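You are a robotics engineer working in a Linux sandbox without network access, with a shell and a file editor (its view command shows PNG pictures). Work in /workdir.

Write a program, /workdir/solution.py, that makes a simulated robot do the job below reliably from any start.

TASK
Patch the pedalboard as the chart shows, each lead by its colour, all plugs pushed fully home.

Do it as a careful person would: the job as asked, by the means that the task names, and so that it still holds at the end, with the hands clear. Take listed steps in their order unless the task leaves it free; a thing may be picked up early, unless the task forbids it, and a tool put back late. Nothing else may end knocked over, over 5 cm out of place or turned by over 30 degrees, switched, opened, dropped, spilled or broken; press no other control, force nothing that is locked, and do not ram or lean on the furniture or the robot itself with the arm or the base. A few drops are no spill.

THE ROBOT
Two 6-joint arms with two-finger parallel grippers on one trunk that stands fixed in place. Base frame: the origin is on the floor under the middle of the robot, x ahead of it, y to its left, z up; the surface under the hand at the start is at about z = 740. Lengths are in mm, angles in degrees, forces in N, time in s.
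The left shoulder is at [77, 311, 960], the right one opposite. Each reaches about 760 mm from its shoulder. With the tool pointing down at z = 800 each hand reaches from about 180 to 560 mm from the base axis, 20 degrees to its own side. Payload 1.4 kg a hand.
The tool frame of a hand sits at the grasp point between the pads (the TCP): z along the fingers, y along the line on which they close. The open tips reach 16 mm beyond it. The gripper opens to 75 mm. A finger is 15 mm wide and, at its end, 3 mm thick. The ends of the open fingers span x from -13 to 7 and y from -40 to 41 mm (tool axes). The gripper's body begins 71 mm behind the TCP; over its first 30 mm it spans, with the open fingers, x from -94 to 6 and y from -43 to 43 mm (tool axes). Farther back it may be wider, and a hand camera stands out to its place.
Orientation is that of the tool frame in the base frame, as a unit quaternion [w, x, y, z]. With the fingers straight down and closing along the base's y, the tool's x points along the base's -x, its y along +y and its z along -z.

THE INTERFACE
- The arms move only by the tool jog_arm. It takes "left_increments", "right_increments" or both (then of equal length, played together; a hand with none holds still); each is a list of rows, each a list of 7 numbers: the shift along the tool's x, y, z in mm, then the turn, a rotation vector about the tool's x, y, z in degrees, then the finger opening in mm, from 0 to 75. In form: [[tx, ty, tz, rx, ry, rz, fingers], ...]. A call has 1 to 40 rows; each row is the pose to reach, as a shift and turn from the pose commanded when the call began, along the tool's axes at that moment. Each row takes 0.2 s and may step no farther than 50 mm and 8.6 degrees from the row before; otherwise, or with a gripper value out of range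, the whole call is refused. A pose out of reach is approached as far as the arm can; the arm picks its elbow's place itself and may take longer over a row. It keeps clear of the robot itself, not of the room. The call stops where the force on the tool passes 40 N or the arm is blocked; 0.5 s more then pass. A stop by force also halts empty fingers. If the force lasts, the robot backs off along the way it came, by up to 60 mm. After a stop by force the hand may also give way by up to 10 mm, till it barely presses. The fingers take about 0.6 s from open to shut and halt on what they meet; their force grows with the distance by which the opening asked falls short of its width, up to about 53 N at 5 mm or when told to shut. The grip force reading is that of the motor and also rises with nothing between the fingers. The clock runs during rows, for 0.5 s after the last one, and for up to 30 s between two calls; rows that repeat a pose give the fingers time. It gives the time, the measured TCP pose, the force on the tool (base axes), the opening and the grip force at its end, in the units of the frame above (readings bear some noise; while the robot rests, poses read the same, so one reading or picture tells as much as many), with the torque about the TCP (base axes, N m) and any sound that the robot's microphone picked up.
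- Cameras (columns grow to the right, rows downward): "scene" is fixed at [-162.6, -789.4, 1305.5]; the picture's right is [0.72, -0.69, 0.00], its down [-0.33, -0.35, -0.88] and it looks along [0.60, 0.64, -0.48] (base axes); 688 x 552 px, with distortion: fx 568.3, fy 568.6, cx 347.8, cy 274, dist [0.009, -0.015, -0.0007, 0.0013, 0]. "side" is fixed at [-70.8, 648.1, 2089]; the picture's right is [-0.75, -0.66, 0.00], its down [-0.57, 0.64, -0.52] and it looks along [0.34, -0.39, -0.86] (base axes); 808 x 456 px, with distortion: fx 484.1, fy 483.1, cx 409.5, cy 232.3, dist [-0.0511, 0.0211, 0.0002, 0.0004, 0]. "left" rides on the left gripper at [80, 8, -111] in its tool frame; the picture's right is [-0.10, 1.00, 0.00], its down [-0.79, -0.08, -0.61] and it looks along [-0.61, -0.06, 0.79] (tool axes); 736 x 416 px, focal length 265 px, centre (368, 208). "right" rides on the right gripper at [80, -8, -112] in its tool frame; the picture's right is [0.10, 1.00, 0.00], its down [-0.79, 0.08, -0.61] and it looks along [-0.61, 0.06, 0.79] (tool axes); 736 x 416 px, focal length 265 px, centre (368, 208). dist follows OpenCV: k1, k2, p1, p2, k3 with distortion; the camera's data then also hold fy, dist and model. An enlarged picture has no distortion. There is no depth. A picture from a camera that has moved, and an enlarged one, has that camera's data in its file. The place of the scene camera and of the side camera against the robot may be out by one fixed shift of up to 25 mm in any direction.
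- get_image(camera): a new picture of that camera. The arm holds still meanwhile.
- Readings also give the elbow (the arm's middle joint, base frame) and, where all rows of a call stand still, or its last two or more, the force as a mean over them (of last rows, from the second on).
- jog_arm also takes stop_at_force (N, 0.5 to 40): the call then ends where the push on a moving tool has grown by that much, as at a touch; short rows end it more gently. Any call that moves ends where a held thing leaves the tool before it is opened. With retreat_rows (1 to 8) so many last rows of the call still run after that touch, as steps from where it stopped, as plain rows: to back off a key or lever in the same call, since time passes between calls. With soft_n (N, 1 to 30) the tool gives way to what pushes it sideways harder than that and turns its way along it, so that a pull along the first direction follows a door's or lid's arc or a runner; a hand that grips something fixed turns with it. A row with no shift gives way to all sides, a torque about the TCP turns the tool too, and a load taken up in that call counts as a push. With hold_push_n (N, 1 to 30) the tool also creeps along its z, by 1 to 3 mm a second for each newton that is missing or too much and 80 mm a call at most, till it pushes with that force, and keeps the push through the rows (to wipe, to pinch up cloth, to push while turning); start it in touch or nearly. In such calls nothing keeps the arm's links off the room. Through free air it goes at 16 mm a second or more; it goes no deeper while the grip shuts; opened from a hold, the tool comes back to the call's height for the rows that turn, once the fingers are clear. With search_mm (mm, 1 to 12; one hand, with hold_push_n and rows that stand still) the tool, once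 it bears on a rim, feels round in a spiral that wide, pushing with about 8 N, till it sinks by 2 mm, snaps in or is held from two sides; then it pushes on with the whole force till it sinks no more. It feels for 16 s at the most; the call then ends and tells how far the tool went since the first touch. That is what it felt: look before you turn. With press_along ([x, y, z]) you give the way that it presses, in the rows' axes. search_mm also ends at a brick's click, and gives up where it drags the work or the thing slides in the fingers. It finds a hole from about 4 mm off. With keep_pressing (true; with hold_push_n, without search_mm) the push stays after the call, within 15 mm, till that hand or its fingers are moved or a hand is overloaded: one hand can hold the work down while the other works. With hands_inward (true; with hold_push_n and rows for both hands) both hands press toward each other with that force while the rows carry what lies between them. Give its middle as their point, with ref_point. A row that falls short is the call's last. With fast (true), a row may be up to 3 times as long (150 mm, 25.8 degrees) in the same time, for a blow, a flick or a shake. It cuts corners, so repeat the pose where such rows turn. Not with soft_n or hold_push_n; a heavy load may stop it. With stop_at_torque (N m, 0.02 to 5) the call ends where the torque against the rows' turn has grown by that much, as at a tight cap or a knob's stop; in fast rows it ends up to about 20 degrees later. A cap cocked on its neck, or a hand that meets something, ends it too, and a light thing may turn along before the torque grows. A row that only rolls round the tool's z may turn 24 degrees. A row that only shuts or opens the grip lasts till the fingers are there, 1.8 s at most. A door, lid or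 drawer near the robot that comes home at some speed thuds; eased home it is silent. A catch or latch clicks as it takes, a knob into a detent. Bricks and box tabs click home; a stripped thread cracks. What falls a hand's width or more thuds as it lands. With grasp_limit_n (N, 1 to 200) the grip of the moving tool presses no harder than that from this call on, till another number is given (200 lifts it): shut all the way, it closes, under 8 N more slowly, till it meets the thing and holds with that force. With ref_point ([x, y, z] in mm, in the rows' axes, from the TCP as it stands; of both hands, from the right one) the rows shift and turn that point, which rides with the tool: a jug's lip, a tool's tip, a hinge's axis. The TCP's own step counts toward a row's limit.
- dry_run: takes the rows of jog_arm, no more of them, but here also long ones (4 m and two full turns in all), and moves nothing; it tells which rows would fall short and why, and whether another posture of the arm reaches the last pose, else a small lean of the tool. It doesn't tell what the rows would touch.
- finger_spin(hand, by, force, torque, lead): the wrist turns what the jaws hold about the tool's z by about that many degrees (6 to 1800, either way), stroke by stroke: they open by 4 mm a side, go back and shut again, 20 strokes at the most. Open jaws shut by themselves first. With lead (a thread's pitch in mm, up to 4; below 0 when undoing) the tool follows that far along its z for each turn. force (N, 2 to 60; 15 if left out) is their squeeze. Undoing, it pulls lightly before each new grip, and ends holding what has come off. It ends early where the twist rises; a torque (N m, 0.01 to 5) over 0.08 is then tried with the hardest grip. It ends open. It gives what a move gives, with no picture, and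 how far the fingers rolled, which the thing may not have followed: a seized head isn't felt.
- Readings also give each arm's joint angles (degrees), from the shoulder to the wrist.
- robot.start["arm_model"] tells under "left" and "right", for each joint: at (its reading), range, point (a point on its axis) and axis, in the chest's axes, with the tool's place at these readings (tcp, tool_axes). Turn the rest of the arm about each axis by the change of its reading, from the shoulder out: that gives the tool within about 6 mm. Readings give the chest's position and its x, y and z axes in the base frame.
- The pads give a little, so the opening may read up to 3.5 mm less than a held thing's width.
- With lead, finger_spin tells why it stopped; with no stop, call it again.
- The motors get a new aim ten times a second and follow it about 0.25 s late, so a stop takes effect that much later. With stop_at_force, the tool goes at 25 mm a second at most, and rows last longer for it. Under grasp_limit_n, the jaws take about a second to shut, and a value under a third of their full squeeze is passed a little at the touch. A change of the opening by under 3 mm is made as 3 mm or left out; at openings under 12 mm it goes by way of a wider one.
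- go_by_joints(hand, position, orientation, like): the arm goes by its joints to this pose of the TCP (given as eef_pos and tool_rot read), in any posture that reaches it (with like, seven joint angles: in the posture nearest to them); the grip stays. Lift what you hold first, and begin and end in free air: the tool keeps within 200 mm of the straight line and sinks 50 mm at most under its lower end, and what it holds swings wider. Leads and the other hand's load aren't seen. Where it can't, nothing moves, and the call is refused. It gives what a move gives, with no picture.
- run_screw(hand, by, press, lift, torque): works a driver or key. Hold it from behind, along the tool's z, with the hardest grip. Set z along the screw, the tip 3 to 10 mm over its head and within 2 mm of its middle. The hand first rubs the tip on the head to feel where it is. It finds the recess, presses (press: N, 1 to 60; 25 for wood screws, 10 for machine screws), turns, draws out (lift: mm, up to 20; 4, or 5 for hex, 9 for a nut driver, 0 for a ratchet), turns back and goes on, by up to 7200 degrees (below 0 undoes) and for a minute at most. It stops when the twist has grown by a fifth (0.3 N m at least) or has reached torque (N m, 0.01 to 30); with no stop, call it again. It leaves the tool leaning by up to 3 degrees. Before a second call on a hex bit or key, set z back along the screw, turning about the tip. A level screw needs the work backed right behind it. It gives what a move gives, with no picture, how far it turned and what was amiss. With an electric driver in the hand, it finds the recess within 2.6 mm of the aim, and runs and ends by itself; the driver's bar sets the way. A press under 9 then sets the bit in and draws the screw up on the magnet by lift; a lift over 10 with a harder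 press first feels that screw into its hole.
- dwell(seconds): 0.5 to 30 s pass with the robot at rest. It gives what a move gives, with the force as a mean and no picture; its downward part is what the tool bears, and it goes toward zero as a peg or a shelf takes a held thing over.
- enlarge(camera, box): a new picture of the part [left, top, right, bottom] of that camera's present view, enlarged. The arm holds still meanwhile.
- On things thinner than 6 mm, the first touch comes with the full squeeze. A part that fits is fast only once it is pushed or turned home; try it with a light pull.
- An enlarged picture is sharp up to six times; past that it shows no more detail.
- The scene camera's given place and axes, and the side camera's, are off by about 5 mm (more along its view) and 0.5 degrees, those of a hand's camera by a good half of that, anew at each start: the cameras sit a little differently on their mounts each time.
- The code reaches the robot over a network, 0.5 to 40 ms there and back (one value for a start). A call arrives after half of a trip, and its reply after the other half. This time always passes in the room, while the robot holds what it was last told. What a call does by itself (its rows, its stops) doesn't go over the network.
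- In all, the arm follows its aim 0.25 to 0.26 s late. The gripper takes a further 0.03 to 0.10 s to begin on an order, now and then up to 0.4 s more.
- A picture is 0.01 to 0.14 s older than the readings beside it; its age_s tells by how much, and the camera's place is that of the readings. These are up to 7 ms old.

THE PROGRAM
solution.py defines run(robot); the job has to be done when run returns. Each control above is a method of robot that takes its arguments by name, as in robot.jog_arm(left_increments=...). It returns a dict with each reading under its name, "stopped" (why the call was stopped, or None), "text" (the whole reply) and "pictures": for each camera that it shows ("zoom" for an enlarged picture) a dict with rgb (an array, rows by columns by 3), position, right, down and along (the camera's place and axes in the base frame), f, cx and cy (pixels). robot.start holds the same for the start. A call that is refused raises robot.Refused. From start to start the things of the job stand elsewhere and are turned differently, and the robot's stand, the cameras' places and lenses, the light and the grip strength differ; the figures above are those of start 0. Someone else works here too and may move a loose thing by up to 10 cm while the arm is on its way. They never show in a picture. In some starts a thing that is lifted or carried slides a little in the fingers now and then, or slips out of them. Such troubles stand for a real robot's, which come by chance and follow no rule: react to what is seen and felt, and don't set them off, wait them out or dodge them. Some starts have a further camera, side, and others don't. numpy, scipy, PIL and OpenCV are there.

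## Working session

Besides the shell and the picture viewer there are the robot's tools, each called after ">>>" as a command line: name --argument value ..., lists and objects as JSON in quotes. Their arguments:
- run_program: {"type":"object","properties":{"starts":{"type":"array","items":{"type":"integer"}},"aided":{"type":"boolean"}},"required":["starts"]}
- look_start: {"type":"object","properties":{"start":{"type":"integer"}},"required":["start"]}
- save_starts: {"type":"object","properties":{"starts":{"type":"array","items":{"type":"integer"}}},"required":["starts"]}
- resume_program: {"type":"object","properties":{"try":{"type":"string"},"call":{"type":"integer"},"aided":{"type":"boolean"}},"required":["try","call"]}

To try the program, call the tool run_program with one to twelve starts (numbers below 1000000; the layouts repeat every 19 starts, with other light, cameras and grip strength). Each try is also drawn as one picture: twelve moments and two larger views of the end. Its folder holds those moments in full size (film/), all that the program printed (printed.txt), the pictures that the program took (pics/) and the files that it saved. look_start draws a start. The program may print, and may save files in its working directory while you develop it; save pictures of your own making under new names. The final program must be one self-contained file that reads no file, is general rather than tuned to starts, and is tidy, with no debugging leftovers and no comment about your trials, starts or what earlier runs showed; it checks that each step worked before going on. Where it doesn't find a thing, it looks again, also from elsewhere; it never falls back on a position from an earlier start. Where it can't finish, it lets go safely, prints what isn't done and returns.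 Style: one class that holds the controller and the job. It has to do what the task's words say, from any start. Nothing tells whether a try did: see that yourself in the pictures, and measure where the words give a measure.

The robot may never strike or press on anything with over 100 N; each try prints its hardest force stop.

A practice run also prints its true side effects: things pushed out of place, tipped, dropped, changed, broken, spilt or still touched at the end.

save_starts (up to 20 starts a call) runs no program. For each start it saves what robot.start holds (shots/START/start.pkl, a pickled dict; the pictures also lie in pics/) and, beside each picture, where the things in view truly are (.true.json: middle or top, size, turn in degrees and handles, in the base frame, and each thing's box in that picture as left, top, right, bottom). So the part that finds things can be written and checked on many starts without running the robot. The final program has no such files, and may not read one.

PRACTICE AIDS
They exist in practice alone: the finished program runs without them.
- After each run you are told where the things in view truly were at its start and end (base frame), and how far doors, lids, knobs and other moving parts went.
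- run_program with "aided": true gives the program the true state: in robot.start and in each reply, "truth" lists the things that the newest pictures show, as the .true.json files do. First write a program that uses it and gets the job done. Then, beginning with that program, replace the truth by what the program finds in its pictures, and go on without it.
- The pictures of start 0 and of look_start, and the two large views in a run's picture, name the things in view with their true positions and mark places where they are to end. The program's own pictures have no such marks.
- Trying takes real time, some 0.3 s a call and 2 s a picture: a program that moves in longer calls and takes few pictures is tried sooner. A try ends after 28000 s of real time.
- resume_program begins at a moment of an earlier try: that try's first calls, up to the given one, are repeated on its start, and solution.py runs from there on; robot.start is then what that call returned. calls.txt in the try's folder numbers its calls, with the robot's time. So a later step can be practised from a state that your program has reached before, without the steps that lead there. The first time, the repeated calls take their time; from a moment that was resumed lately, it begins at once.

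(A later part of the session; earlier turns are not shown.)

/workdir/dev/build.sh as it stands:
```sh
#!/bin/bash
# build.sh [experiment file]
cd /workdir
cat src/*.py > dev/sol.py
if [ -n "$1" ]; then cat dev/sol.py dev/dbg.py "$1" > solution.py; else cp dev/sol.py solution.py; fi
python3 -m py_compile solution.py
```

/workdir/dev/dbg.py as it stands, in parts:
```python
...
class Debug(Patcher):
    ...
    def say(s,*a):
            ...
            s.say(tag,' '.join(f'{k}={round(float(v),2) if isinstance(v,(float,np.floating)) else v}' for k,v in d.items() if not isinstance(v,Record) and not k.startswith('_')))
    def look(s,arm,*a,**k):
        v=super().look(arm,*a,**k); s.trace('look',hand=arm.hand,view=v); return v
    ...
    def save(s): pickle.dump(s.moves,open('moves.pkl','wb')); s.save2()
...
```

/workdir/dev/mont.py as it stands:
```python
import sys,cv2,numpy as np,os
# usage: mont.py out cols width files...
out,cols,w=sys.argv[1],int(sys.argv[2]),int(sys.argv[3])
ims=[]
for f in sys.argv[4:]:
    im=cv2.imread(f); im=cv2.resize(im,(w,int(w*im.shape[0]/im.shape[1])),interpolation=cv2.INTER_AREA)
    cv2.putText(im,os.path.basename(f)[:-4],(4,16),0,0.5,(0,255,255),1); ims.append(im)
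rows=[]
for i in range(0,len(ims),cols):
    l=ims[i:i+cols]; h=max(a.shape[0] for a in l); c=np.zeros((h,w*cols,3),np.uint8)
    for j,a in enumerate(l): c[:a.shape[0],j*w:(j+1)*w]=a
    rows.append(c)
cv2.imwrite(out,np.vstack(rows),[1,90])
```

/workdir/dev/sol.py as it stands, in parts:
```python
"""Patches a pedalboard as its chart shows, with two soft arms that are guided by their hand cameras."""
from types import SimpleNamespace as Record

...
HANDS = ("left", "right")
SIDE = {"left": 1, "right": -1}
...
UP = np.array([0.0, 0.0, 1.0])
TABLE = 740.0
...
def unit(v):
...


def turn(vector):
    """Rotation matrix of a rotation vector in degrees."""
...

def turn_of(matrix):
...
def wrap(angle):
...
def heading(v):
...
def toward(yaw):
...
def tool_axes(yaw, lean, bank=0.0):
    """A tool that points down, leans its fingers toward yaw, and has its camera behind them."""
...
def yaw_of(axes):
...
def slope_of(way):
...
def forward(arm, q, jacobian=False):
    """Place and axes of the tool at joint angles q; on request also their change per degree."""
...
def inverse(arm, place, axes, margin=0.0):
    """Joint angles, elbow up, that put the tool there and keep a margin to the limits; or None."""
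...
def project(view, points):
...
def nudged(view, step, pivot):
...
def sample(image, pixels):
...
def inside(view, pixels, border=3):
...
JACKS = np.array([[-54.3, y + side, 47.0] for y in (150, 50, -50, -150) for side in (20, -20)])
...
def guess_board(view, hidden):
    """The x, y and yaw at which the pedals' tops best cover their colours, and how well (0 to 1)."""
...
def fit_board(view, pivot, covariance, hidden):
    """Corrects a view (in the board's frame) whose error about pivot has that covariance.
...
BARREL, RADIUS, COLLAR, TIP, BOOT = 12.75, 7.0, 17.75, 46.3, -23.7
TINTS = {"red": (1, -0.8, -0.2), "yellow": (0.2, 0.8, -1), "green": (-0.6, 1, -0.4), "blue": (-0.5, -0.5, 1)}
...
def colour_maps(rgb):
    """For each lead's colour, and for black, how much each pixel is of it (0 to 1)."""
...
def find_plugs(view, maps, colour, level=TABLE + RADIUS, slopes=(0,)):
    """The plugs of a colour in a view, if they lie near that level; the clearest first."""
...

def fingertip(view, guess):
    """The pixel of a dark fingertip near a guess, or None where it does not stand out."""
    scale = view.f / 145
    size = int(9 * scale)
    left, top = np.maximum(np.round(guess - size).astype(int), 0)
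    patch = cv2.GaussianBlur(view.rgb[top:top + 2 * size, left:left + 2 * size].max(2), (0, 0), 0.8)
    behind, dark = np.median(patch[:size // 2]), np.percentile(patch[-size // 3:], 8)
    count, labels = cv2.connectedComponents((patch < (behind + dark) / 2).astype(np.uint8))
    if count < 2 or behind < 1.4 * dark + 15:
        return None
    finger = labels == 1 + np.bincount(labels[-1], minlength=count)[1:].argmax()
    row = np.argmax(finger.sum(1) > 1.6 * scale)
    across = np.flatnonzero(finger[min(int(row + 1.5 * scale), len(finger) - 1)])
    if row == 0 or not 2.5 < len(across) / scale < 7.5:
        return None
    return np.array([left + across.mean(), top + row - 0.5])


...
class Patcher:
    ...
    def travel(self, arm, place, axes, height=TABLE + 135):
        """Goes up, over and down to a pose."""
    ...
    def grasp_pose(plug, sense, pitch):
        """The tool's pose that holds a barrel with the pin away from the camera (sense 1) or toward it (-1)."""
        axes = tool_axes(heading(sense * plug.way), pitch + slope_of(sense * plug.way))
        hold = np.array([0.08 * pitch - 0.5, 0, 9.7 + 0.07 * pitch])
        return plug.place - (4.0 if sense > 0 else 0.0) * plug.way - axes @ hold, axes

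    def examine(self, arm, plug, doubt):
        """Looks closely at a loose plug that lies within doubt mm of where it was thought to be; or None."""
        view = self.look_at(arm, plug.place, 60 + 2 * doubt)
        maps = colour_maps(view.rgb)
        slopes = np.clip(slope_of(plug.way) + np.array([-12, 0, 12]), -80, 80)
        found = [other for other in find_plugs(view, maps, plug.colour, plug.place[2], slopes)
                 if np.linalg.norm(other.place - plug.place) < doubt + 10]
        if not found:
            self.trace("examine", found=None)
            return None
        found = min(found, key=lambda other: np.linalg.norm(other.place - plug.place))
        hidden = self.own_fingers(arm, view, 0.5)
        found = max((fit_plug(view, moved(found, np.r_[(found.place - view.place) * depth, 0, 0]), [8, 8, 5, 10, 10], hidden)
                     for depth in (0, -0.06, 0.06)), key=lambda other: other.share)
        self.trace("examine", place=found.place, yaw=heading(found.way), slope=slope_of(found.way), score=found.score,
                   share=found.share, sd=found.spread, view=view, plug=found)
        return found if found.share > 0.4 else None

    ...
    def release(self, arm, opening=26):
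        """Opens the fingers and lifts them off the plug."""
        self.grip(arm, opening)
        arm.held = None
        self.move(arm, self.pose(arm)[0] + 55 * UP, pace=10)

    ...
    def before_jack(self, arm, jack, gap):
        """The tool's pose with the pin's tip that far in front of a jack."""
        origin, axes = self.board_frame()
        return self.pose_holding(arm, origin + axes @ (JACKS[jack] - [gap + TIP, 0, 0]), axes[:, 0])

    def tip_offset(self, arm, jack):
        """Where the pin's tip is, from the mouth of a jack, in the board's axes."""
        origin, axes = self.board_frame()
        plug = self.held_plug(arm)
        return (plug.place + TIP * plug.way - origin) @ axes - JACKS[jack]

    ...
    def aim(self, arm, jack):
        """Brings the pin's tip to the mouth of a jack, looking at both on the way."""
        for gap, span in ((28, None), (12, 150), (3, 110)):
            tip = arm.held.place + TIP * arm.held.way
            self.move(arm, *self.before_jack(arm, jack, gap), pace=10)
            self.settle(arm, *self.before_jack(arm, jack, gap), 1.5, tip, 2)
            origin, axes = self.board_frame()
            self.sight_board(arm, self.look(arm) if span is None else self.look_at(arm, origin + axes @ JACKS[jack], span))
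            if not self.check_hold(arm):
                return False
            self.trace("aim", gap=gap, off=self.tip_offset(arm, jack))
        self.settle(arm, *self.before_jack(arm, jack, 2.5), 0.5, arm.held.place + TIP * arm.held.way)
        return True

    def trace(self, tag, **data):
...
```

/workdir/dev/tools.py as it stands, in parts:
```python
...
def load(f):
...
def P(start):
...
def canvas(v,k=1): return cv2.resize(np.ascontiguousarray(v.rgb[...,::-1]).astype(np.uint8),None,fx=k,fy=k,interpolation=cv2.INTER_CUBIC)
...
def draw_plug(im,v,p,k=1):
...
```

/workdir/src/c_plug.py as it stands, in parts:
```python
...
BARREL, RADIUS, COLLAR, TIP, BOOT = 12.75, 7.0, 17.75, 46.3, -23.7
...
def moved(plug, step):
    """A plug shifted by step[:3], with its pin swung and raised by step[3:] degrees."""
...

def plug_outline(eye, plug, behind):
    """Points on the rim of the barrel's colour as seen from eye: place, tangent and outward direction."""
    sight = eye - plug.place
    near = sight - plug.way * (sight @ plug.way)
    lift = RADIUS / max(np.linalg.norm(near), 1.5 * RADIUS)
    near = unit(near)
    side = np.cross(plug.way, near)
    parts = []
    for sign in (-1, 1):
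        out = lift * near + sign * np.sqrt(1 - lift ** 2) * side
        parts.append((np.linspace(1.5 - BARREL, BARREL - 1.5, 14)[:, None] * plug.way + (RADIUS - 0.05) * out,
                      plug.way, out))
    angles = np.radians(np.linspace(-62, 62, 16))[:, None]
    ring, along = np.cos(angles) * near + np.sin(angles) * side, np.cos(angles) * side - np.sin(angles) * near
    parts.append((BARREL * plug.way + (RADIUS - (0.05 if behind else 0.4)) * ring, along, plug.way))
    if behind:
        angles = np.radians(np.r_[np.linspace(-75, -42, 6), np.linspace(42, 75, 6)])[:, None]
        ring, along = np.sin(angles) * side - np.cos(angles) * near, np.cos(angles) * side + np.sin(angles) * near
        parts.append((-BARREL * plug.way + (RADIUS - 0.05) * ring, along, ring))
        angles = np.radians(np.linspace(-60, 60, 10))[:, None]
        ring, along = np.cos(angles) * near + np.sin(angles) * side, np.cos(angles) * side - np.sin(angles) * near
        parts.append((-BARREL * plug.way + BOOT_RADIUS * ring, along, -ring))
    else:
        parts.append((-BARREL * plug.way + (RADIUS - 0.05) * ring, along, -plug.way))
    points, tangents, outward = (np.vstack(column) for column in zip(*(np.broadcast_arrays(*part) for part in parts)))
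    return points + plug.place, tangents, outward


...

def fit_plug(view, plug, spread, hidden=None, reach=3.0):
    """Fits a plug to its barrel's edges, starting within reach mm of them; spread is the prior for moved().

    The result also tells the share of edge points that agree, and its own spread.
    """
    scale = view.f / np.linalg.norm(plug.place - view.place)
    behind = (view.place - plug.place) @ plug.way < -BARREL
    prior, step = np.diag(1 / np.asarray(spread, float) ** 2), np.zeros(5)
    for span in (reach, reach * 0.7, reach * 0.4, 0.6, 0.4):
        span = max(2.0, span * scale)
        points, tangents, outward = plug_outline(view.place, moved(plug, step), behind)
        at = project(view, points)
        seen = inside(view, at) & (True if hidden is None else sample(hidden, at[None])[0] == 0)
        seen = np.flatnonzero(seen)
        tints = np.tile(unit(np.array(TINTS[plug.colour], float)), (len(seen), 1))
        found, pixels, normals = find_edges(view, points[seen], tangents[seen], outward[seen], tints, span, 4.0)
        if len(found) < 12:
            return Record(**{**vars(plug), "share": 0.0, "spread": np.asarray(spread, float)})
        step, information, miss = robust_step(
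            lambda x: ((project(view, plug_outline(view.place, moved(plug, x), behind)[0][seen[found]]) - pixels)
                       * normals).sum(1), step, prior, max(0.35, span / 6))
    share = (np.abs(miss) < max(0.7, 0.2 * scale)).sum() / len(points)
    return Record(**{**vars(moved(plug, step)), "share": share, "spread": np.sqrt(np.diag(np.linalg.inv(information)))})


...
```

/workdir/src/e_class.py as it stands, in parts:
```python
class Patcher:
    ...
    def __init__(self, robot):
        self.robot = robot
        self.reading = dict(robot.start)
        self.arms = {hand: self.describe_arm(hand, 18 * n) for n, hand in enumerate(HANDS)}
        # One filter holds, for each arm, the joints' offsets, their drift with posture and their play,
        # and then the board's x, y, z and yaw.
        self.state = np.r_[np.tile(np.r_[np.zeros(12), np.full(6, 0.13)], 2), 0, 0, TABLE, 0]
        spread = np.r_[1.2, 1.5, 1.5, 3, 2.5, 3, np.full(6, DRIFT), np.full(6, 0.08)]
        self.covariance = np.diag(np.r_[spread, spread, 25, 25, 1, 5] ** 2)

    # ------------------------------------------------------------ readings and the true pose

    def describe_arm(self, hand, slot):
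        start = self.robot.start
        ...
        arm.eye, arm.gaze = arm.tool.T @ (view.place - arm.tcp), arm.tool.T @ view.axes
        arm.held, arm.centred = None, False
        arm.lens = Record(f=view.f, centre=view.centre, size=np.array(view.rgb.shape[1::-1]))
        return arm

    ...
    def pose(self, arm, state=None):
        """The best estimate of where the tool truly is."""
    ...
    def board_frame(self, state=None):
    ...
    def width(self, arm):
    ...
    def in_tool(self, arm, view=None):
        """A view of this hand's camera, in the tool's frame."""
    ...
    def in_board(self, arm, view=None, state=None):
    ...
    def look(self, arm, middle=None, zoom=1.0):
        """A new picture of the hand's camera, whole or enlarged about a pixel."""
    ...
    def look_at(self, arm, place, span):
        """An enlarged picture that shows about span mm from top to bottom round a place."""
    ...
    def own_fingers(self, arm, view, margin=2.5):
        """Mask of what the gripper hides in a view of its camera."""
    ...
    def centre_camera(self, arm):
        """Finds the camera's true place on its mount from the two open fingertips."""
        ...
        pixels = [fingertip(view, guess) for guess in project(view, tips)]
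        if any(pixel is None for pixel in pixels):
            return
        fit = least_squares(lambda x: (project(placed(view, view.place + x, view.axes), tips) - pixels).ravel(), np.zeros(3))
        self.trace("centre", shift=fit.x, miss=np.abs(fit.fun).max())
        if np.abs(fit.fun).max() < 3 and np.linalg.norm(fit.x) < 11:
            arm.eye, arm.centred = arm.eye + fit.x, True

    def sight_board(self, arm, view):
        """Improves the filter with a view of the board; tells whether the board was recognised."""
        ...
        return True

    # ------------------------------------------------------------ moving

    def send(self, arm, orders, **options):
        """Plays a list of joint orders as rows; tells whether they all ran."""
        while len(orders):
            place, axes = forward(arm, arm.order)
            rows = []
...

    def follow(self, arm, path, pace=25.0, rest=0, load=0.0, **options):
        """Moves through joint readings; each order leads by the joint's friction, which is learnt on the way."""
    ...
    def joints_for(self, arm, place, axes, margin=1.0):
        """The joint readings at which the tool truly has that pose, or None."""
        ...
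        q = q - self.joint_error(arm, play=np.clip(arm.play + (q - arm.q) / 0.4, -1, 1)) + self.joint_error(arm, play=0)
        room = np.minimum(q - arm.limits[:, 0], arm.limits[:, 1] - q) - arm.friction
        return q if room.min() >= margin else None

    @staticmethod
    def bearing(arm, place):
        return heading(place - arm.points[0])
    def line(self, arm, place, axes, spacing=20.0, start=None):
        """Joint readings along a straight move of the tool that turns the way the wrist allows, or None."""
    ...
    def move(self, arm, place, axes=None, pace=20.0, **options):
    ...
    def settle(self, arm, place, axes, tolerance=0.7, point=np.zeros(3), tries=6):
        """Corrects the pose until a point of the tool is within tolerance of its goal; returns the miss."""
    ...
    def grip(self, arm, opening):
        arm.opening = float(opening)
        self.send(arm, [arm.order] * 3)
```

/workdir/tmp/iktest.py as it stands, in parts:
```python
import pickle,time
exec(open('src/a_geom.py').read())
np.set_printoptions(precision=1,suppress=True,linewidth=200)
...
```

View /workdir/tmp/a.jpg

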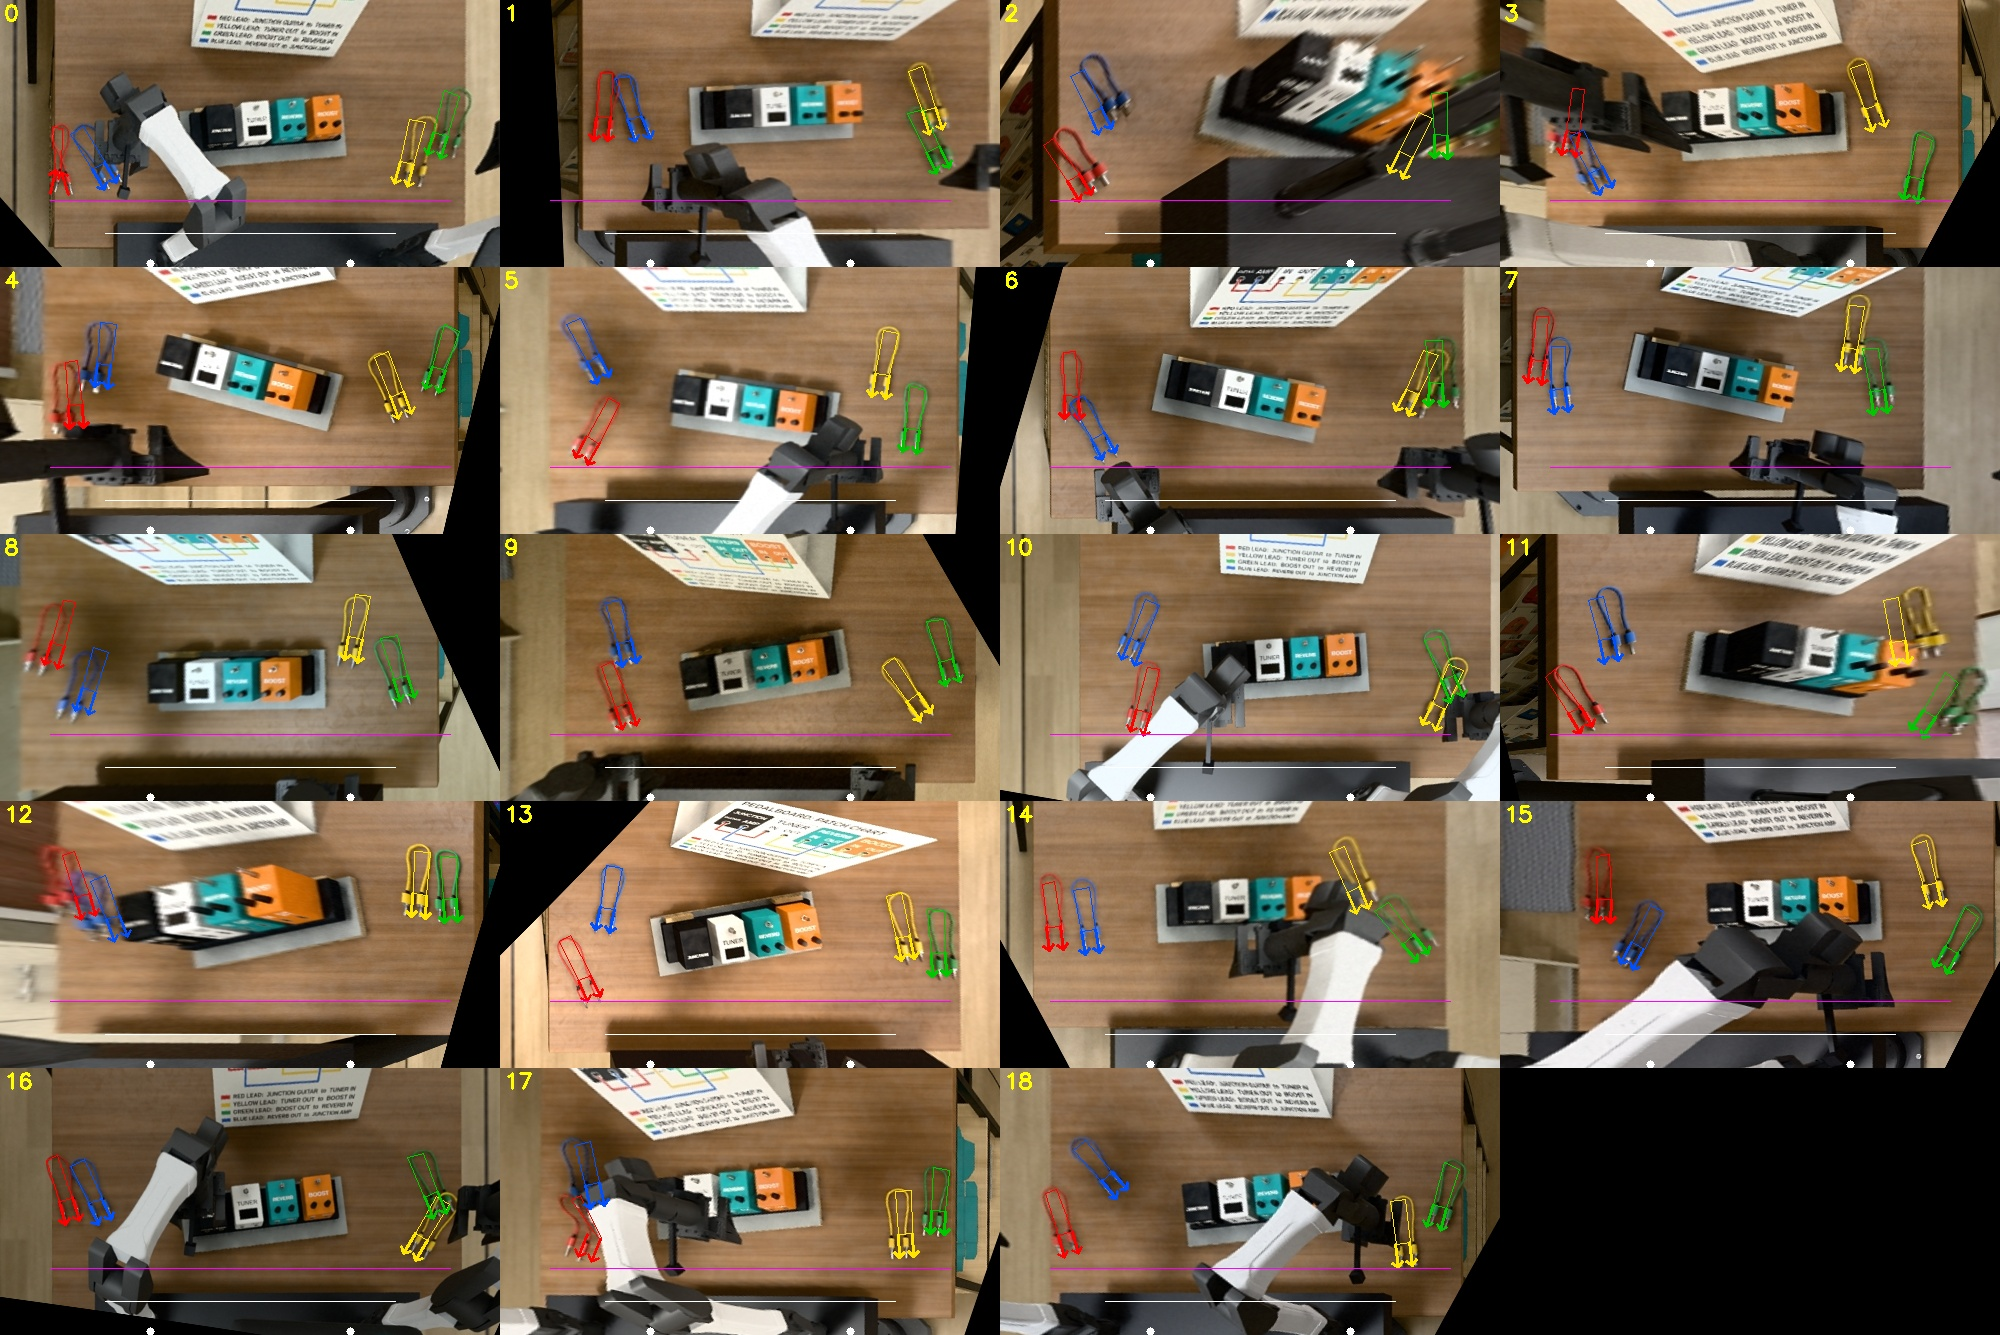

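```bash
cd /workdir && cat > tmp/exp_dry.py <<'EOF'
def run(robot):
    d=Debug(robot)
    try: job(d,robot)
    finally: d.save()
def job(d,robot):
    L,R=d.arms['left'],d.arms['right']
    d.travel(R,[280,-480,980],tool_axes(0,5))
    d.travel(L,[360,170,900],tool_axes(0,25))
    place,axes=forward(L,L.order)
    for z,lean,yaw in ((797,30,0),(797,22,0),(797,15,0),(757,30,0),(757,22,0),(757,30,45),(830,30,0)):
        rows=[]; xs=list(range(340,200,-5))
        for x in xs:
            A=tool_axes(yaw,lean); rows.append([float(v) for v in np.r_[(np.array([x,170,z])-place)@axes,turn_of(axes.T@A),13]])
        r=robot.dry_run(left_increments=rows)
        d.say(z,lean,yaw,'eye offset',A@L.eye,r['text'][:900])
    d.travel(L,[330,170,830],tool_axes(0,25))
    robot.get_image(camera='scene')
    d.travel(R,[300,-100,900],tool_axes(90,45)); d.grip(R,75); d.look(R); 
    place,axes=d.pose(L); d.look_at(R,place+axes@L.eye,150)
    d.say(place,axes,L.eye)
EOF
dev/build.sh tmp/exp_dry.py
```

```text
(no output)
```

>>> run_program --starts '[16]'

```text
start 16: the program ran to its end; ended at 12 s after 15 calls; force stops 0; side effects: none; picture: runs/013_start16/film.png
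truly, at the start (base frame, mm): red pedal lead middle [526.0, 573.0, 743.0]; red patch plug middle [415.0, 563.0, 747.0], turned -74.0 degrees; red patch plug middle [427.0, 522.0, 747.0], turned -74.0 degrees; yellow pedal lead middle [406.0, -552.0, 749.0]; yellow patch plug middle [323.0, -479.0, 747.0], turned -121.0 degrees; yellow patch plug middle [302.0, -515.0, 747.0], turned -121.0 degrees; green pedal lead middle [539.0, -515.0, 743.0]; green patch plug middle [431.0, -537.0, 747.0], turned -68.0 degrees; green patch plug middle [446.0, -576.0, 747.0], turned -68.0 degrees; blue pedal lead middle [519.0, 494.0, 743.0]; blue patch plug middle [411.0, 469.0, 747.0], turned -66.0 degrees; blue patch plug middle [428.0, 430.0, 747.0], turned -66.0 degrees; pedalboard middle [422.0, -27.0, 789.0], turned -83.0 degrees; patching work board middle [408.0, -29.0, 751.0], turned -83.0 degrees
truly, at the end (base frame, mm): red pedal lead middle [526.0, 573.0, 743.0]; red patch plug middle [415.0, 563.0, 747.0], turned -74.0 degrees; red patch plug middle [427.0, 522.0, 747.0], turned -74.0 degrees; yellow pedal lead middle [406.0, -552.0, 749.0]; yellow patch plug middle [323.0, -479.0, 747.0], turned -121.0 degrees; yellow patch plug middle [302.0, -515.0, 747.0], turned -121.0 degrees; green pedal lead middle [539.0, -515.0, 743.0]; green patch plug middle [431.0, -537.0, 747.0], turned -68.0 degrees; green patch plug middle [446.0, -576.0, 747.0], turned -68.0 degrees; blue pedal lead middle [519.0, 494.0, 743.0]; blue patch plug middle [411.0, 469.0, 747.0], turned -66.0 degrees; blue patch plug middle [428.0, 430.0, 747.0], turned -66.0 degrees; pedalboard middle [422.0, -27.0, 789.0], turned -83.0 degrees; patching work board middle [408.0, -29.0, 751.0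], turned -83.0 degrees
```

```bash
cd /workdir && grep -v '\] look' runs/013_start16/log.txt | cut -c1-700; ls runs/013_start16/pics/*.png; python3 dev/mont.py tmp/a.jpg 3 660 $(ls runs/013_start16/pics/*.png | grep -v /000_)
```

```text
[2] 797 30 0 eye offset [-125.31    7.3    55.36] left hand would fall short: row 7, 8, 9, 10, 11, 12, 13, 14, 15, 16, 17, 18, 19, 20, 21, 22, 23, 24, 25, 26, 27, 28 (row 7: the arm would meet the robot's body; short by 4.0 mm and 0.0 degrees; no clear posture reaches the last pose from here; it does with the tool turned by [0.0, 15.0, 0.0] degrees about the base axes)
[2] 797 22 0 eye offset [-116.39    7.3    72.26] every row is in reach
[2] 797 15 0 eye offset [-106.72    7.3    85.9 ] every row is in reach
[2] 757 30 0 eye offset [-125.31    7.3    55.36] left hand would fall short: row 7, 8, 9, 10, 11, 12, 13, 14, 15, 16, 17, 18, 19, 20, 21, 22, 23, 24, 25, 26, 27, 28 (row 7: the arm would meet the robot's body; short by 4.0 mm and 0.0 degrees; no clear posture reaches the last pose from here; it does with the tool turned by [0.0, 30.0, 0.0] degrees about the base axes)
[2] 757 22 0 eye offset [-116.39    7.3    72.26] left hand would fall short: row 9, 10, 11, 12, 13, 14, 15, 16, 17, 18, 19, 20, 21, 22, 23, 24, 25, 26, 27, 28 (row 9: the arm would meet the robot's body; short by 5.0 mm and 0.0 degrees; no clear posture reaches the last pose from here; it does with the tool turned by [0.0, 30.0, 0.0] degrees about the base axes)
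[2] 757 30 45 eye offset [-93.77 -83.45  55.36] left hand would fall short: row 13, 14, 15, 16, 17, 18, 19, 20, 21, 22, 23, 24, 25, 26, 27, 28 (row 13: the arm would meet the robot's body; short by 4.0 mm and 0.0 degrees; no clear posture reaches the last pose from here)
[2] 830 30 0 eye offset [-125.31    7.3    55.36] every row is in reach
[7] [330.15 171.69 826.57] [[-0.91 -0.01  0.42]
 [-0.    1.    0.01]
 [-0.42  0.01 -0.91]] [  80.85    7.3  -110.6 ]
runs/013_start16/pics/000_left.png
runs/013_start16/pics/000_right.png
runs/013_start16/pics/000_scene.png
runs/013_start16/pics/000_side.png
runs/013_start16/pics/012_scene.png
runs/013_start16/pics/016_right.png
runs/013_start16/pics/017_zoom.png
```

View /workdir/tmp/a.jpg

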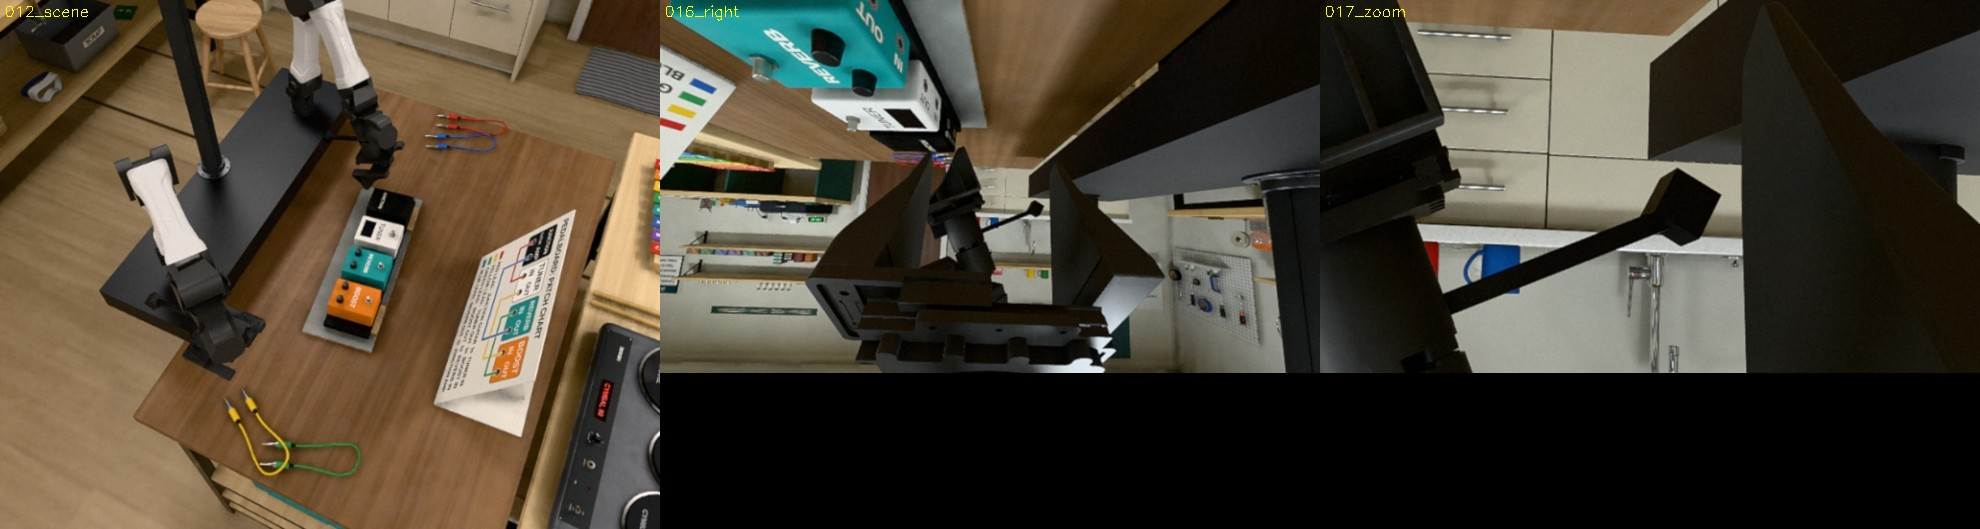

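```bash
cd /workdir && python3 - <<'EOF'
import re
p='src/c_plug.py'; s=open(p).read()
old=s[s.index('def plug_outline'):s.index('def fit_plug')]
new='''def plug_outline(eye, plug, behind, sides=True):
    """Points on the rim of the barrel's colour as seen from eye: place, tangent and outward direction."""
    sight = eye - plug.place
    near = sight - plug.way * (sight @ plug.way)
    lift = RADIUS / max(np.linalg.norm(near), 1.5 * RADIUS)
    near = unit(near)
    side = np.cross(plug.way, near)

    def arc(degrees, along, radius, outward):
        angles = np.radians(degrees)[:, None]
        ring = np.cos(angles) * near + np.sin(angles) * side
        return along * plug.way + radius * ring, np.cross(plug.way, ring), outward[0] * plug.way + outward[1] * ring

    front = np.linspace(-62, 62, 16)
    if behind:
        parts = [arc(front, FRONT_RIM, RADIUS - 0.05, (1, 0)), arc(np.linspace(-70, 70, 14), -BARREL, BOOT_RADIUS, (0, -1)),
                 arc(np.r_[np.linspace(105, 138, 6), np.linspace(222, 255, 6)], REAR_RIM, RADIUS - 0.1, (0, 1))]
    else:
        parts = [arc(front, BARREL, RADIUS - 0.4, (1, 0)), arc(front, -BARREL, RADIUS - 0.05, (-1, 0))]
    for sign in (-1, 1) if sides else ():
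        out = lift * near + sign * np.sqrt(1 - lift ** 2) * side
        parts.append((np.linspace(1.5 - BARREL, BARREL - 1.5, 14)[:, None] * plug.way + RADIUS * out, plug.way, out))
    points, tangents, outward = (np.vstack(column) for column in zip(*(np.broadcast_arrays(*part) for part in parts)))
    return points + plug.place, tangents, outward


BOOT_RADIUS, FRONT_RIM, REAR_RIM = 4.25, 12.4, -11.8


'''
s=s.replace(old,new)
s=s.replace("def fit_plug(view, plug, spread, hidden=None, reach=3.0):","def fit_plug(view, plug, spread, hidden=None, reach=3.0, sides=True):")
s=s.replace("plug_outline(view.place, moved(plug, step), behind)","plug_outline(view.place, moved(plug, step), behind, sides)")
s=s.replace("""            lambda x: ((project(view, plug_outline(view.place, moved(plug, x), behind)[0][seen[found]]) - pixels)
                       * normals).sum(1)""","""            lambda x: ((project(view, plug_outline(view.place, moved(plug, x), behind, sides)[0][seen[found]]) - pixels)
                       * normals).sum(1)""")
open(p,'w').write(s)
EOF
dev/build.sh; cat > tmp/hold.py <<'EOF'
import sys; sys.path.insert(0,'/workdir/dev')
from tools import *
run='runs/012_start14'
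tr=pickle.load(open(run+'/trace.pkl','rb'))
files=sorted(glob.glob(run+'/pics/*.png'))
looks=[t for t in tr if t['tag']=='look']
mine=[f for f in files if ('zoom' in f or 'left' in f) and '/000_' not in f]
pic={t['call']:f for t,f in zip(looks,mine)}
ims=[]
for t in tr:
    if t['tag']=='hold':
        v=t['view']; v.rgb=cv2.imread(pic[t['call']])[...,::-1].astype(np.float32)
        p=t['plug']; p.place=np.array([-2.37,0,13.57]); p.way=unit(np.array([-.87,0,.5]))
        for sp in (2.5,20):
            f=fit_plug(v,p,[sp,.4,sp,.7,10],sides=False); print(t['call'],sp,f.place,slope_of(f.way),f.share,f.spread)
        im=canvas(v,2); draw_plug(im,v,f,2); ims.append(im)
ims=[i[:,380:1100] for i in ims]
cv2.imwrite('tmp/a.jpg',np.hstack(ims[2:5]))
EOF
python3 tmp/hold.py
cat > tmp/reach.py <<'EOF'
import sys; sys.path.insert(0,'/workdir/dev')
from tools import *
import time
d=P(14); L=d.arms['left']
print(L.limits)
for lean in (10,20,30,40):
  for z in (1095,1040):
    print('lean',lean,'z',z)
    for x in (260,300,340,380,420,460):
        row=[]
        for y in (100,200,300,400,500):
            ok=[h for h in range(0,130,10) if inverse(L,np.array([x,y,z+10.]),tool_axes(h,lean),3) is not None]
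            row.append(f'{ok[0]:3d}-{ok[-1]:3d}' if ok else '   -   ')
        print(x,row)
t=time.time()
for i in range(100): inverse(L,np.array([350,200,800.]),tool_axes(20,20))
print(time.time()-t)
EOF
python3 tmp/reach.py
```

```text
69 2.5 [-3.25  0.03 15.04] 29.419800309019653 0.8809523809523809 [0.57 0.08 0.84 0.31 0.41]
69 20 [-3.62  0.01 15.6 ] 29.16258683235765 0.8333333333333334 [0.59 0.08 0.87 0.32 0.42]
77 2.5 [-3.11 -0.01 14.86] 29.470088654162968 0.7619047619047619 [0.66 0.08 0.96 0.3  0.44]
77 20 [-3.8  -0.06 15.89] 29.0212536465886 0.8571428571428571 [0.59 0.08 0.87 0.3  0.43]
81 2.5 [-3.23 -0.01 15.01] 29.43911467180215 0.7619047619047619 [0.55 0.08 0.82 0.32 0.45]
81 20 [-3.74 -0.04 15.78] 29.02132944761967 0.9047619047619048 [0.53 0.07 0.79 0.29 0.41]
85 2.5 [-3.25  0.01 15.08] 29.284254356542398 0.8809523809523809 [0.54 0.08 0.8  0.3  0.41]
85 20 [-3.58 -0.02 15.57] 29.132329747211227 0.8809523809523809 [0.6  0.08 0.88 0.3  0.43]
104 2.5 [-1.44 -0.01 12.42] 31.066303757013166 0.40476190476190477 [0.76 0.13 1.12 0.49 0.62]
104 20 [-0.23  0.02 10.72] 31.732364998455242 0.5 [0.64 0.11 0.99 0.51 0.59]
[[-148.  173.]
 [ -88.  118.]
 [   2.  175.]
 [ -88.   88.]
 [   2.  178.]
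 [-118.  118.]]
lean 10 z 1095
260 ['   -   ', '   -   ', '   -   ', '   -   ', '   -   ']
300 ['   -   ', '   -   ', '   -   ', '   -   ', '   -   ']
340 ['   -   ', '   -   ', '   -   ', '   -   ', '   -   ']
380 ['   -   ', '   -   ', '   -   ', '   -   ', '   -   ']
420 ['   -   ', '   -   ', '   -   ', '   -   ', '   -   ']
460 ['   -   ', '   -   ', '   -   ', '   -   ', '   -   ']
lean 10 z 1040
260 ['   -   ', '  0- 10', '  0- 20', '  0- 60', ' 10- 80']
300 ['   -   ', '  0- 20', '  0- 40', '  0- 60', ' 10- 60']
340 ['   -   ', '  0- 10', '  0- 40', '  0- 50', '   -   ']
380 ['   -   ', '   -   ', '  0- 20', '   -   ', '   -   ']
420 ['   -   ', '   -   ', '   -   ', '   -   ', '   -   ']
460 ['   -   ', '   -   ', '   -   ', '   -   ', '   -   ']
lean 20 z 1095
260 ['   -   ', '   -   ', '   -   ', '   -   ', '   -   ']
300 ['   -   ', '   -   ', '   -   ', '   -   ', '   -   ']
340 ['   -   ', '   -   ', '   -   ', '   -   ', '   -   ']
380 ['   -   ', '   -   ', '   -   ', '   -   ', '   -   ']
420 ['   -   ', '   -   ', '   -   ', '   -   ', '   -   ']
460 ['   -   ', '   -   ', '   -   ', '   -   ', '   -   ']
lean 20 z 1040
260 ['  0- 20', '  0- 30', '  0- 50', '  0- 80', '  0-110']
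300 ['  0- 20', '  0- 40', '  0- 60', '  0- 80', '  0-100']
340 ['  0- 20', '  0- 40', '  0- 60', '  0- 80', '  0- 90']
380 ['  0- 20', '  0- 40', '  0- 60', '  0- 70', '  0- 80']
420 ['  0- 10', '  0- 30', '  0- 50', '  0- 60', '  0- 60']
460 ['   -   ', '  0- 20', '  0- 40', '  0- 50', '   -   ']
lean 30 z 1095
260 ['  0-  0', '  0- 10', '  0- 30', '  0- 60', '  0- 90']
300 ['  0-  0', '  0- 20', '  0- 40', '  0- 60', '  0- 80']
340 ['  0-  0', '  0- 20', '  0- 40', '  0- 60', '  0- 80']
380 ['  0-  0', '  0- 20', '  0- 40', '  0- 60', '  0- 70']
420 ['  0-  0', '  0- 20', '  0- 40', '  0- 50', '  0- 60']
460 ['   -   ', '  0- 10', '  0- 30', '  0- 40', ' 20- 30']
lean 30 z 1040
260 ['  0- 20', '  0- 30', '  0- 50', '  0- 90', '  0-110']
300 ['  0- 30', '  0- 40', '  0- 60', '  0- 90', '  0-110']
340 ['  0- 30', '  0- 50', '  0- 60', '  0- 80', '  0-100']
380 ['  0- 30', '  0- 50', '  0- 70', '  0- 80', '  0- 90']
420 ['  0- 30', '  0- 50', '  0- 60', '  0- 80', '  0- 80']
460 ['  0- 20', '  0- 40', '  0- 60', '  0- 70', '  0- 70']
lean 40 z 1095
260 ['  0- 10', '  0- 20', '  0- 40', '  0- 70', '  0-100']
300 ['  0- 10', '  0- 30', '  0- 50', '  0- 70', '  0- 90']
340 ['  0- 20', '  0- 30', '  0- 50', '  0- 70', '  0- 90']
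380 ['  0- 20', '  0- 30', '  0- 50', '  0- 70', '  0- 80']
420 ['  0- 20', '  0- 40', '  0- 50', '  0- 70', '  0- 80']
460 ['  0- 20', '  0- 30', '  0- 50', '  0- 60', '  0- 70']
lean 40 z 1040
260 ['  0- 20', '  0- 30', '  0- 50', '  0- 90', '  0-110']
300 ['  0- 30', '  0- 40', '  0- 60', '  0- 90', '  0-110']
340 ['  0- 30', '  0- 50', '  0- 70', '  0- 90', '  0-100']
380 ['  0- 30', '  0- 50', '  0- 70', '  0- 80', '  0-100']
420 ['  0- 30', '  0- 50', '  0- 70', '  0- 80', '  0- 90']
460 ['  0- 30', '  0- 50', '  0- 60', '  0- 80', '  0- 80']
0.08127737045288086
```

```bash
cd /workdir && python3 - <<'EOF'
p='src/d_const.py'; s=open(p).read()
head='''

# ---------------------------------------------------------------- the robot and the room

DRIFT = 0.35  # degrees by which a joint's offset wanders with the posture
STIFFNESS = np.radians([80, 80, 80, 11, 10, 10])  # N m per degree
FINGER = np.array([[7, 0, 16], [7, 3, 16], [-2, 0, 16], [-2, 3, 16], [7, 0, -60], [7, 22, -60], [7, 8, -12],
                   [-74, 0, -60], [-74, 36, -60], [7, 25, -45.0]])
PALM = np.array([[x, y, z] for x in (8, -94) for y in (-66, 66) for z in (-61, -110.0)])
# Points on one finger's surface, from the pad's plane outward.
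FINGER_SKIN = np.array([(x, side * thick, z) for z, thick in ((16, 3), (10, 4), (2, 6), (-12, 8), (-28, 16), (-45, 25), (-60, 36))
                        for x in np.linspace(7, -2 - 0.95 * (16 - z), 7) for side in (0, 1)])
# What stands on and behind the board, in its frame: least x and y, greatest x and y, top.
BLOCKS = [(-54, -189, 54, 189, 75), (-44, -185, 45, 185, 92), (-56, -215, 56, 215, 29), (-100, -240, 70, 240, 9),
          (120, -320, 400, 320, 300)]
# The part of the table on which leads are mapped.
CELL, CORNER = 2.5, np.array([160.0, -760.0])
GROUND = np.stack(np.broadcast_arrays(*np.ix_(np.arange(160, 780, CELL), np.arange(-760, 760, CELL)), TABLE + 4), -1)


'''
s=head+s[s.index('def fingertip'):]
open(p,'w').write(s)

p='src/c_plug.py'; s=open(p).read()
s+='''

def lies_under(maps, colour, other):
    """Whether one lead passes under another: it is then seen in more pieces where they meet."""
    masks = [(maps[name] > 0.4).astype(np.uint8) for name in (colour, other)]
    pieces = []
    for mine, theirs in (masks, masks[::-1]):
        _, labels, stats, _ = cv2.connectedComponentsWithStats(mine)
        touching = np.unique(labels[(mine & cv2.dilate(theirs, np.ones((7, 7), np.uint8))) > 0])
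        pieces.append((stats[touching, cv2.CC_STAT_AREA] > 12).sum())
    return pieces[0] > pieces[1]


def plug_in_jack(jack, colour, gap=0.0):
    """A plug that stands out of a jack by gap more than when home, in the board's frame."""
    return Record(colour=colour, place=JACKS[jack] - [COLLAR + gap, 0, 0], way=np.array([1.0, 0, 0]), up=UP)


def cover_plug(mask, view, plug):
    """Marks what a plug hides in a view."""
    side = unit(np.cross(plug.way, view.place - plug.place))
    rim = [plug.place + along * plug.way + radius * out for out in (side, -side, np.cross(side, plug.way), np.cross(plug.way, side))
           for along, radius in ((BOOT, 5), (-BARREL, 9), (COLLAR, 9), (plug.reach, 4.5))]
    cv2.fillConvexPoly(mask, cv2.convexHull(np.round(project(view, np.array(rim))).astype(np.int32)), 1)
'''
s=s.replace("def cover_plug(mask, view, plug):","def cover_plug(mask, view, plug, length=TIP):").replace("(plug.reach, 4.5)","(length, 4.5)")
open(p,'w').write(s)

p='src/e_class.py'; s=open(p).read()
s=s.replace("""25, 25, 1, 5] ** 2)
""","""25, 25, 1, 5] ** 2)
        self.chart, self.plugged = {}, {}  # the two jacks of each colour; the colour in each jack
        self.lying = {colour: np.zeros(GROUND.shape[:2], np.float32) for colour in TINTS}
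        self.last_seen, self.setbacks = {}, Counter()
""")
s=s.replace("        arm.held, arm.centred = None, False\n","        arm.held, arm.parked = None, False\n")
s=s.replace("""        if np.abs(fit.fun).max() < 3 and np.linalg.norm(fit.x) < 11:
            arm.eye, arm.centred = arm.eye + fit.x, True
""","""        if np.abs(fit.fun).max() > 3 or np.linalg.norm(fit.x) > 11:
            return False
        arm.eye = arm.eye + fit.x
        return True
""").replace("""        if any(pixel is None for pixel in pixels):
            return
""","""        if any(pixel is None for pixel in pixels):
            return False
""")
old=s[s.index("    def sight_board"):s.index("    # ------------------------------------------------------------ moving")]
new='''    def hidden_board(self, arm, view):
        """Mask of what the gripper, the plugs and the cables hide of the board."""
        mask, maps = self.own_fingers(arm, view), colour_maps(view.rgb)
        if arm.held:
            cover_plug(mask, self.in_tool(arm, view), arm.held)
        for jack, colour in self.plugged.items():
            cover_plug(mask, self.in_board(arm, view), plug_in_jack(jack, colour), COLLAR)
        leads = (sum(maps[colour] for colour in TINTS) > 0.5).astype(np.uint8)
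        return mask | cv2.dilate(cv2.erode(leads, np.ones((3, 3), np.uint8)), np.ones((9, 9), np.uint8))

    def sight_board(self, arm, view, loaded=False):
        """Fits the board in a view and improves the filter with it, unless the arm is bent by a load.

        Returns the view in the board's frame, or None where the board was not recognised.
        """
        seen = self.in_board(arm, view)
        pivot = np.array([-40, np.clip(seen.place[1], -150, 150), 45])
        change = np.zeros((6, len(self.state)))
        for n in np.r_[arm.slot:arm.slot + 18, -4:0]:
            other = self.in_board(arm, view, self.state + 0.01 * np.eye(len(self.state))[n])
            spin = other.axes @ seen.axes.T
            change[:, n] = np.r_[turn_of(spin), other.place - pivot - spin @ (seen.place - pivot)] / 0.01
        before = change @ self.covariance @ change.T + np.diag(np.repeat([1.0, 3.0] if loaded else [0.08, 0.2], 3) ** 2)
        step, after, agree, sought = fit_board(seen, pivot, before, self.hidden_board(arm, view))
        self.trace("board", view=nudged(seen, step, pivot), step=step, agree=agree, sought=sought, sd=np.sqrt(np.diag(after)))
        if agree < max(30, 0.42 * sought):
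            return None
        if not loaded:
            gain = self.covariance @ change.T @ np.linalg.inv(before)
            self.state = self.state + gain @ step
            self.covariance = self.covariance - gain @ (before - after) @ gain.T
        return nudged(seen, step, pivot)

    def doubt_board(self, shift):
        """Allows for the board having slid by about that many mm."""
        self.covariance[-4:, -4:] += np.diag([shift, shift, 0, shift / 4]) ** 2

'''
s=s.replace(old,new)
s=s.replace("""        room = np.minimum(q - arm.limits[:, 0], arm.limits[:, 1] - q) - arm.friction
        return q if room.min() >= margin else None
""","""        room = np.minimum(q - arm.limits[:, 0], arm.limits[:, 1] - q) - arm.friction
        read, read_axes = forward(arm, q)
        stand = min(off_stand(place + axes @ arm.eye) + 8, off_stand(read + read_axes @ arm.eye))
        return q if min(room.min(), stand / 2) >= margin else None
""")
s=s.replace("""        while len(orders):
            place, axes""","""        arm.parked = False
        while len(orders):
            place, axes""")
s=s.replace("""        arm.opening = float(opening)
        self.send(arm, [arm.order] * 3)
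""","""        if opening != arm.opening:
            arm.opening = float(opening)
            self.send(arm, [arm.order] * 3)
""")
open(p,'w').write(s)

p='src/d_const.py'; s=open(p).read()
s=s.replace("def fingertip",'''def off_stand(eye):
    """How far a hand's camera is outside the space that it must leave round the robot's stand."""
    return max(eye[0] - 191, eye[2] - 866, abs(eye[1]) - 478)


def fingertip''')
open(p,'w').write(s)
p='src/a_geom.py'; s=open(p).read()
s=s.replace("from types import","from collections import Counter\nfrom itertools import product\nfrom types import")
open(p,'w').write(s)
EOF
cat > src/f_job.py <<'EOF'

    def through(self, arm, poses, spacing=30.0):
        """Joint readings along straight moves through these poses, or None."""
        path, start = [], self.pose(arm)
        for pose in poses:
            leg = self.line(arm, *pose, spacing, start)
            if leg is None:
                return None
            path, start = path + leg, pose
        return path

    def travel(self, arm, place, axes, height=TABLE + 135):
        """Goes up, over and down to a pose; the way bends toward easy reach where it has to."""
        here, here_axes = self.pose(arm)
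        place = np.asarray(place, float)
        if np.linalg.norm(place[:2] - here[:2]) < 25:
            height = 0
        for bend in (0, 15, 40, 80):
            over = [self.within_reach(arm, np.r_[spot[:2], max(spot[2], height)], bend) for spot in (here, place)]
            poses = [(over[0], here_axes), (over[1], axes), (place, axes)]
            if bend:
                middle = self.within_reach(arm, (over[0] + over[1]) / 2, 2 * bend)
                poses.insert(1, (middle, tool_axes(self.bearing(arm, middle), 20)))
            path = self.through(arm, poses)
            if path is not None:
                return self.follow(arm, path, 35)
        self.trace("no way", start=here, stop=place)
        return False

    @staticmethod
    def within_reach(arm, place, step):
        """A place moved by up to step toward the distance from the shoulder at which the arm is freest."""
        out = (place - arm.points[0]) * [1, 1, 0]
        return place + unit(out) * np.clip(330 - np.linalg.norm(out), -step, step)

    def take_turn(self, hand):
        """Parks the other arm at its side, and returns this one."""
        for other in self.arms.values():
            if other.hand != hand and not other.parked:
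                self.park(other)
        return self.arms[hand]

    def park(self, arm):
        arm.parked = self.travel(arm, [290, SIDE[arm.hand] * 490, 970], tool_axes(SIDE[arm.hand] * 20, 12))

    # ------------------------------------------------------------ room to work

    def on_board(self, points):
        origin, axes = self.board_frame()
        return (points - origin) @ axes

    def from_board(self, points):
        origin, axes = self.board_frame()
        return origin + np.asarray(points, float) @ axes.T

    def headroom(self, points, margin):
        """How far the lowest of these points is above the board, the plugs in it and the chart."""
        local = self.on_board(points)[:, None]
        blocks = np.array(BLOCKS + [(-100, JACKS[jack, 1] - 7, -54, JACKS[jack, 1] + 7, 55) for jack in self.plugged])
        over = ((local[..., :2] > blocks[:, :2] - margin) & (local[..., :2] < blocks[:, 2:4] + margin)).all(2)
        return np.where(over, local[..., 2] - blocks[:, 4], 99).min()

    def hand_fits(self, arm, place, axes, opening):
        """Whether the hand can come down to a pose without meeting the board or the table."""
        fingers = np.vstack([(FINGER_SKIN + [0, opening / 2, 0]) * [1, side, 1] for side in (-1, 1)])
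        camera = place + axes @ arm.eye - 22 * UP
        return (self.headroom(place + fingers @ axes.T, 1) > -5 and self.headroom(place + PALM @ axes.T, 10) > 10
                and self.headroom(camera[None], 28) > 6 and camera[2] > TABLE + 12)

    def clutter(self, points, colours):
        """The share of these points on the table that have one of these leads lying there."""
        cells = np.clip((points[..., :2] - CORNER) / CELL + 0.5, 0, np.array(GROUND.shape[:2]) - 1).astype(int)
        return sum(self.lying[colour][cells[..., 0], cells[..., 1]].mean() for colour in colours)

    @staticmethod
    def footprint(place, way, along, aside):
        """A grid of points beside and along a lying plug."""
        side = np.cross(UP, way)
        return np.array([place + s * way + sign * t * side for s in along for t in aside for sign in (-1, 1)])

    # ------------------------------------------------------------ finding things

    def find_board(self, arm):
        """Looks for the board from above, as if it had never been seen."""
        self.grip(arm, 75)
        for x, y in ((420, 100), (390, -20), (420, 230), (330, 100)):
            if not self.travel(arm, [x, SIDE[arm.hand] * y, 950], tool_axes(0, 15)):
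                continue
            view = self.look(arm)
            guess, score = guess_board(view, self.own_fingers(arm, view))
            self.trace("guess", guess=guess, score=score)
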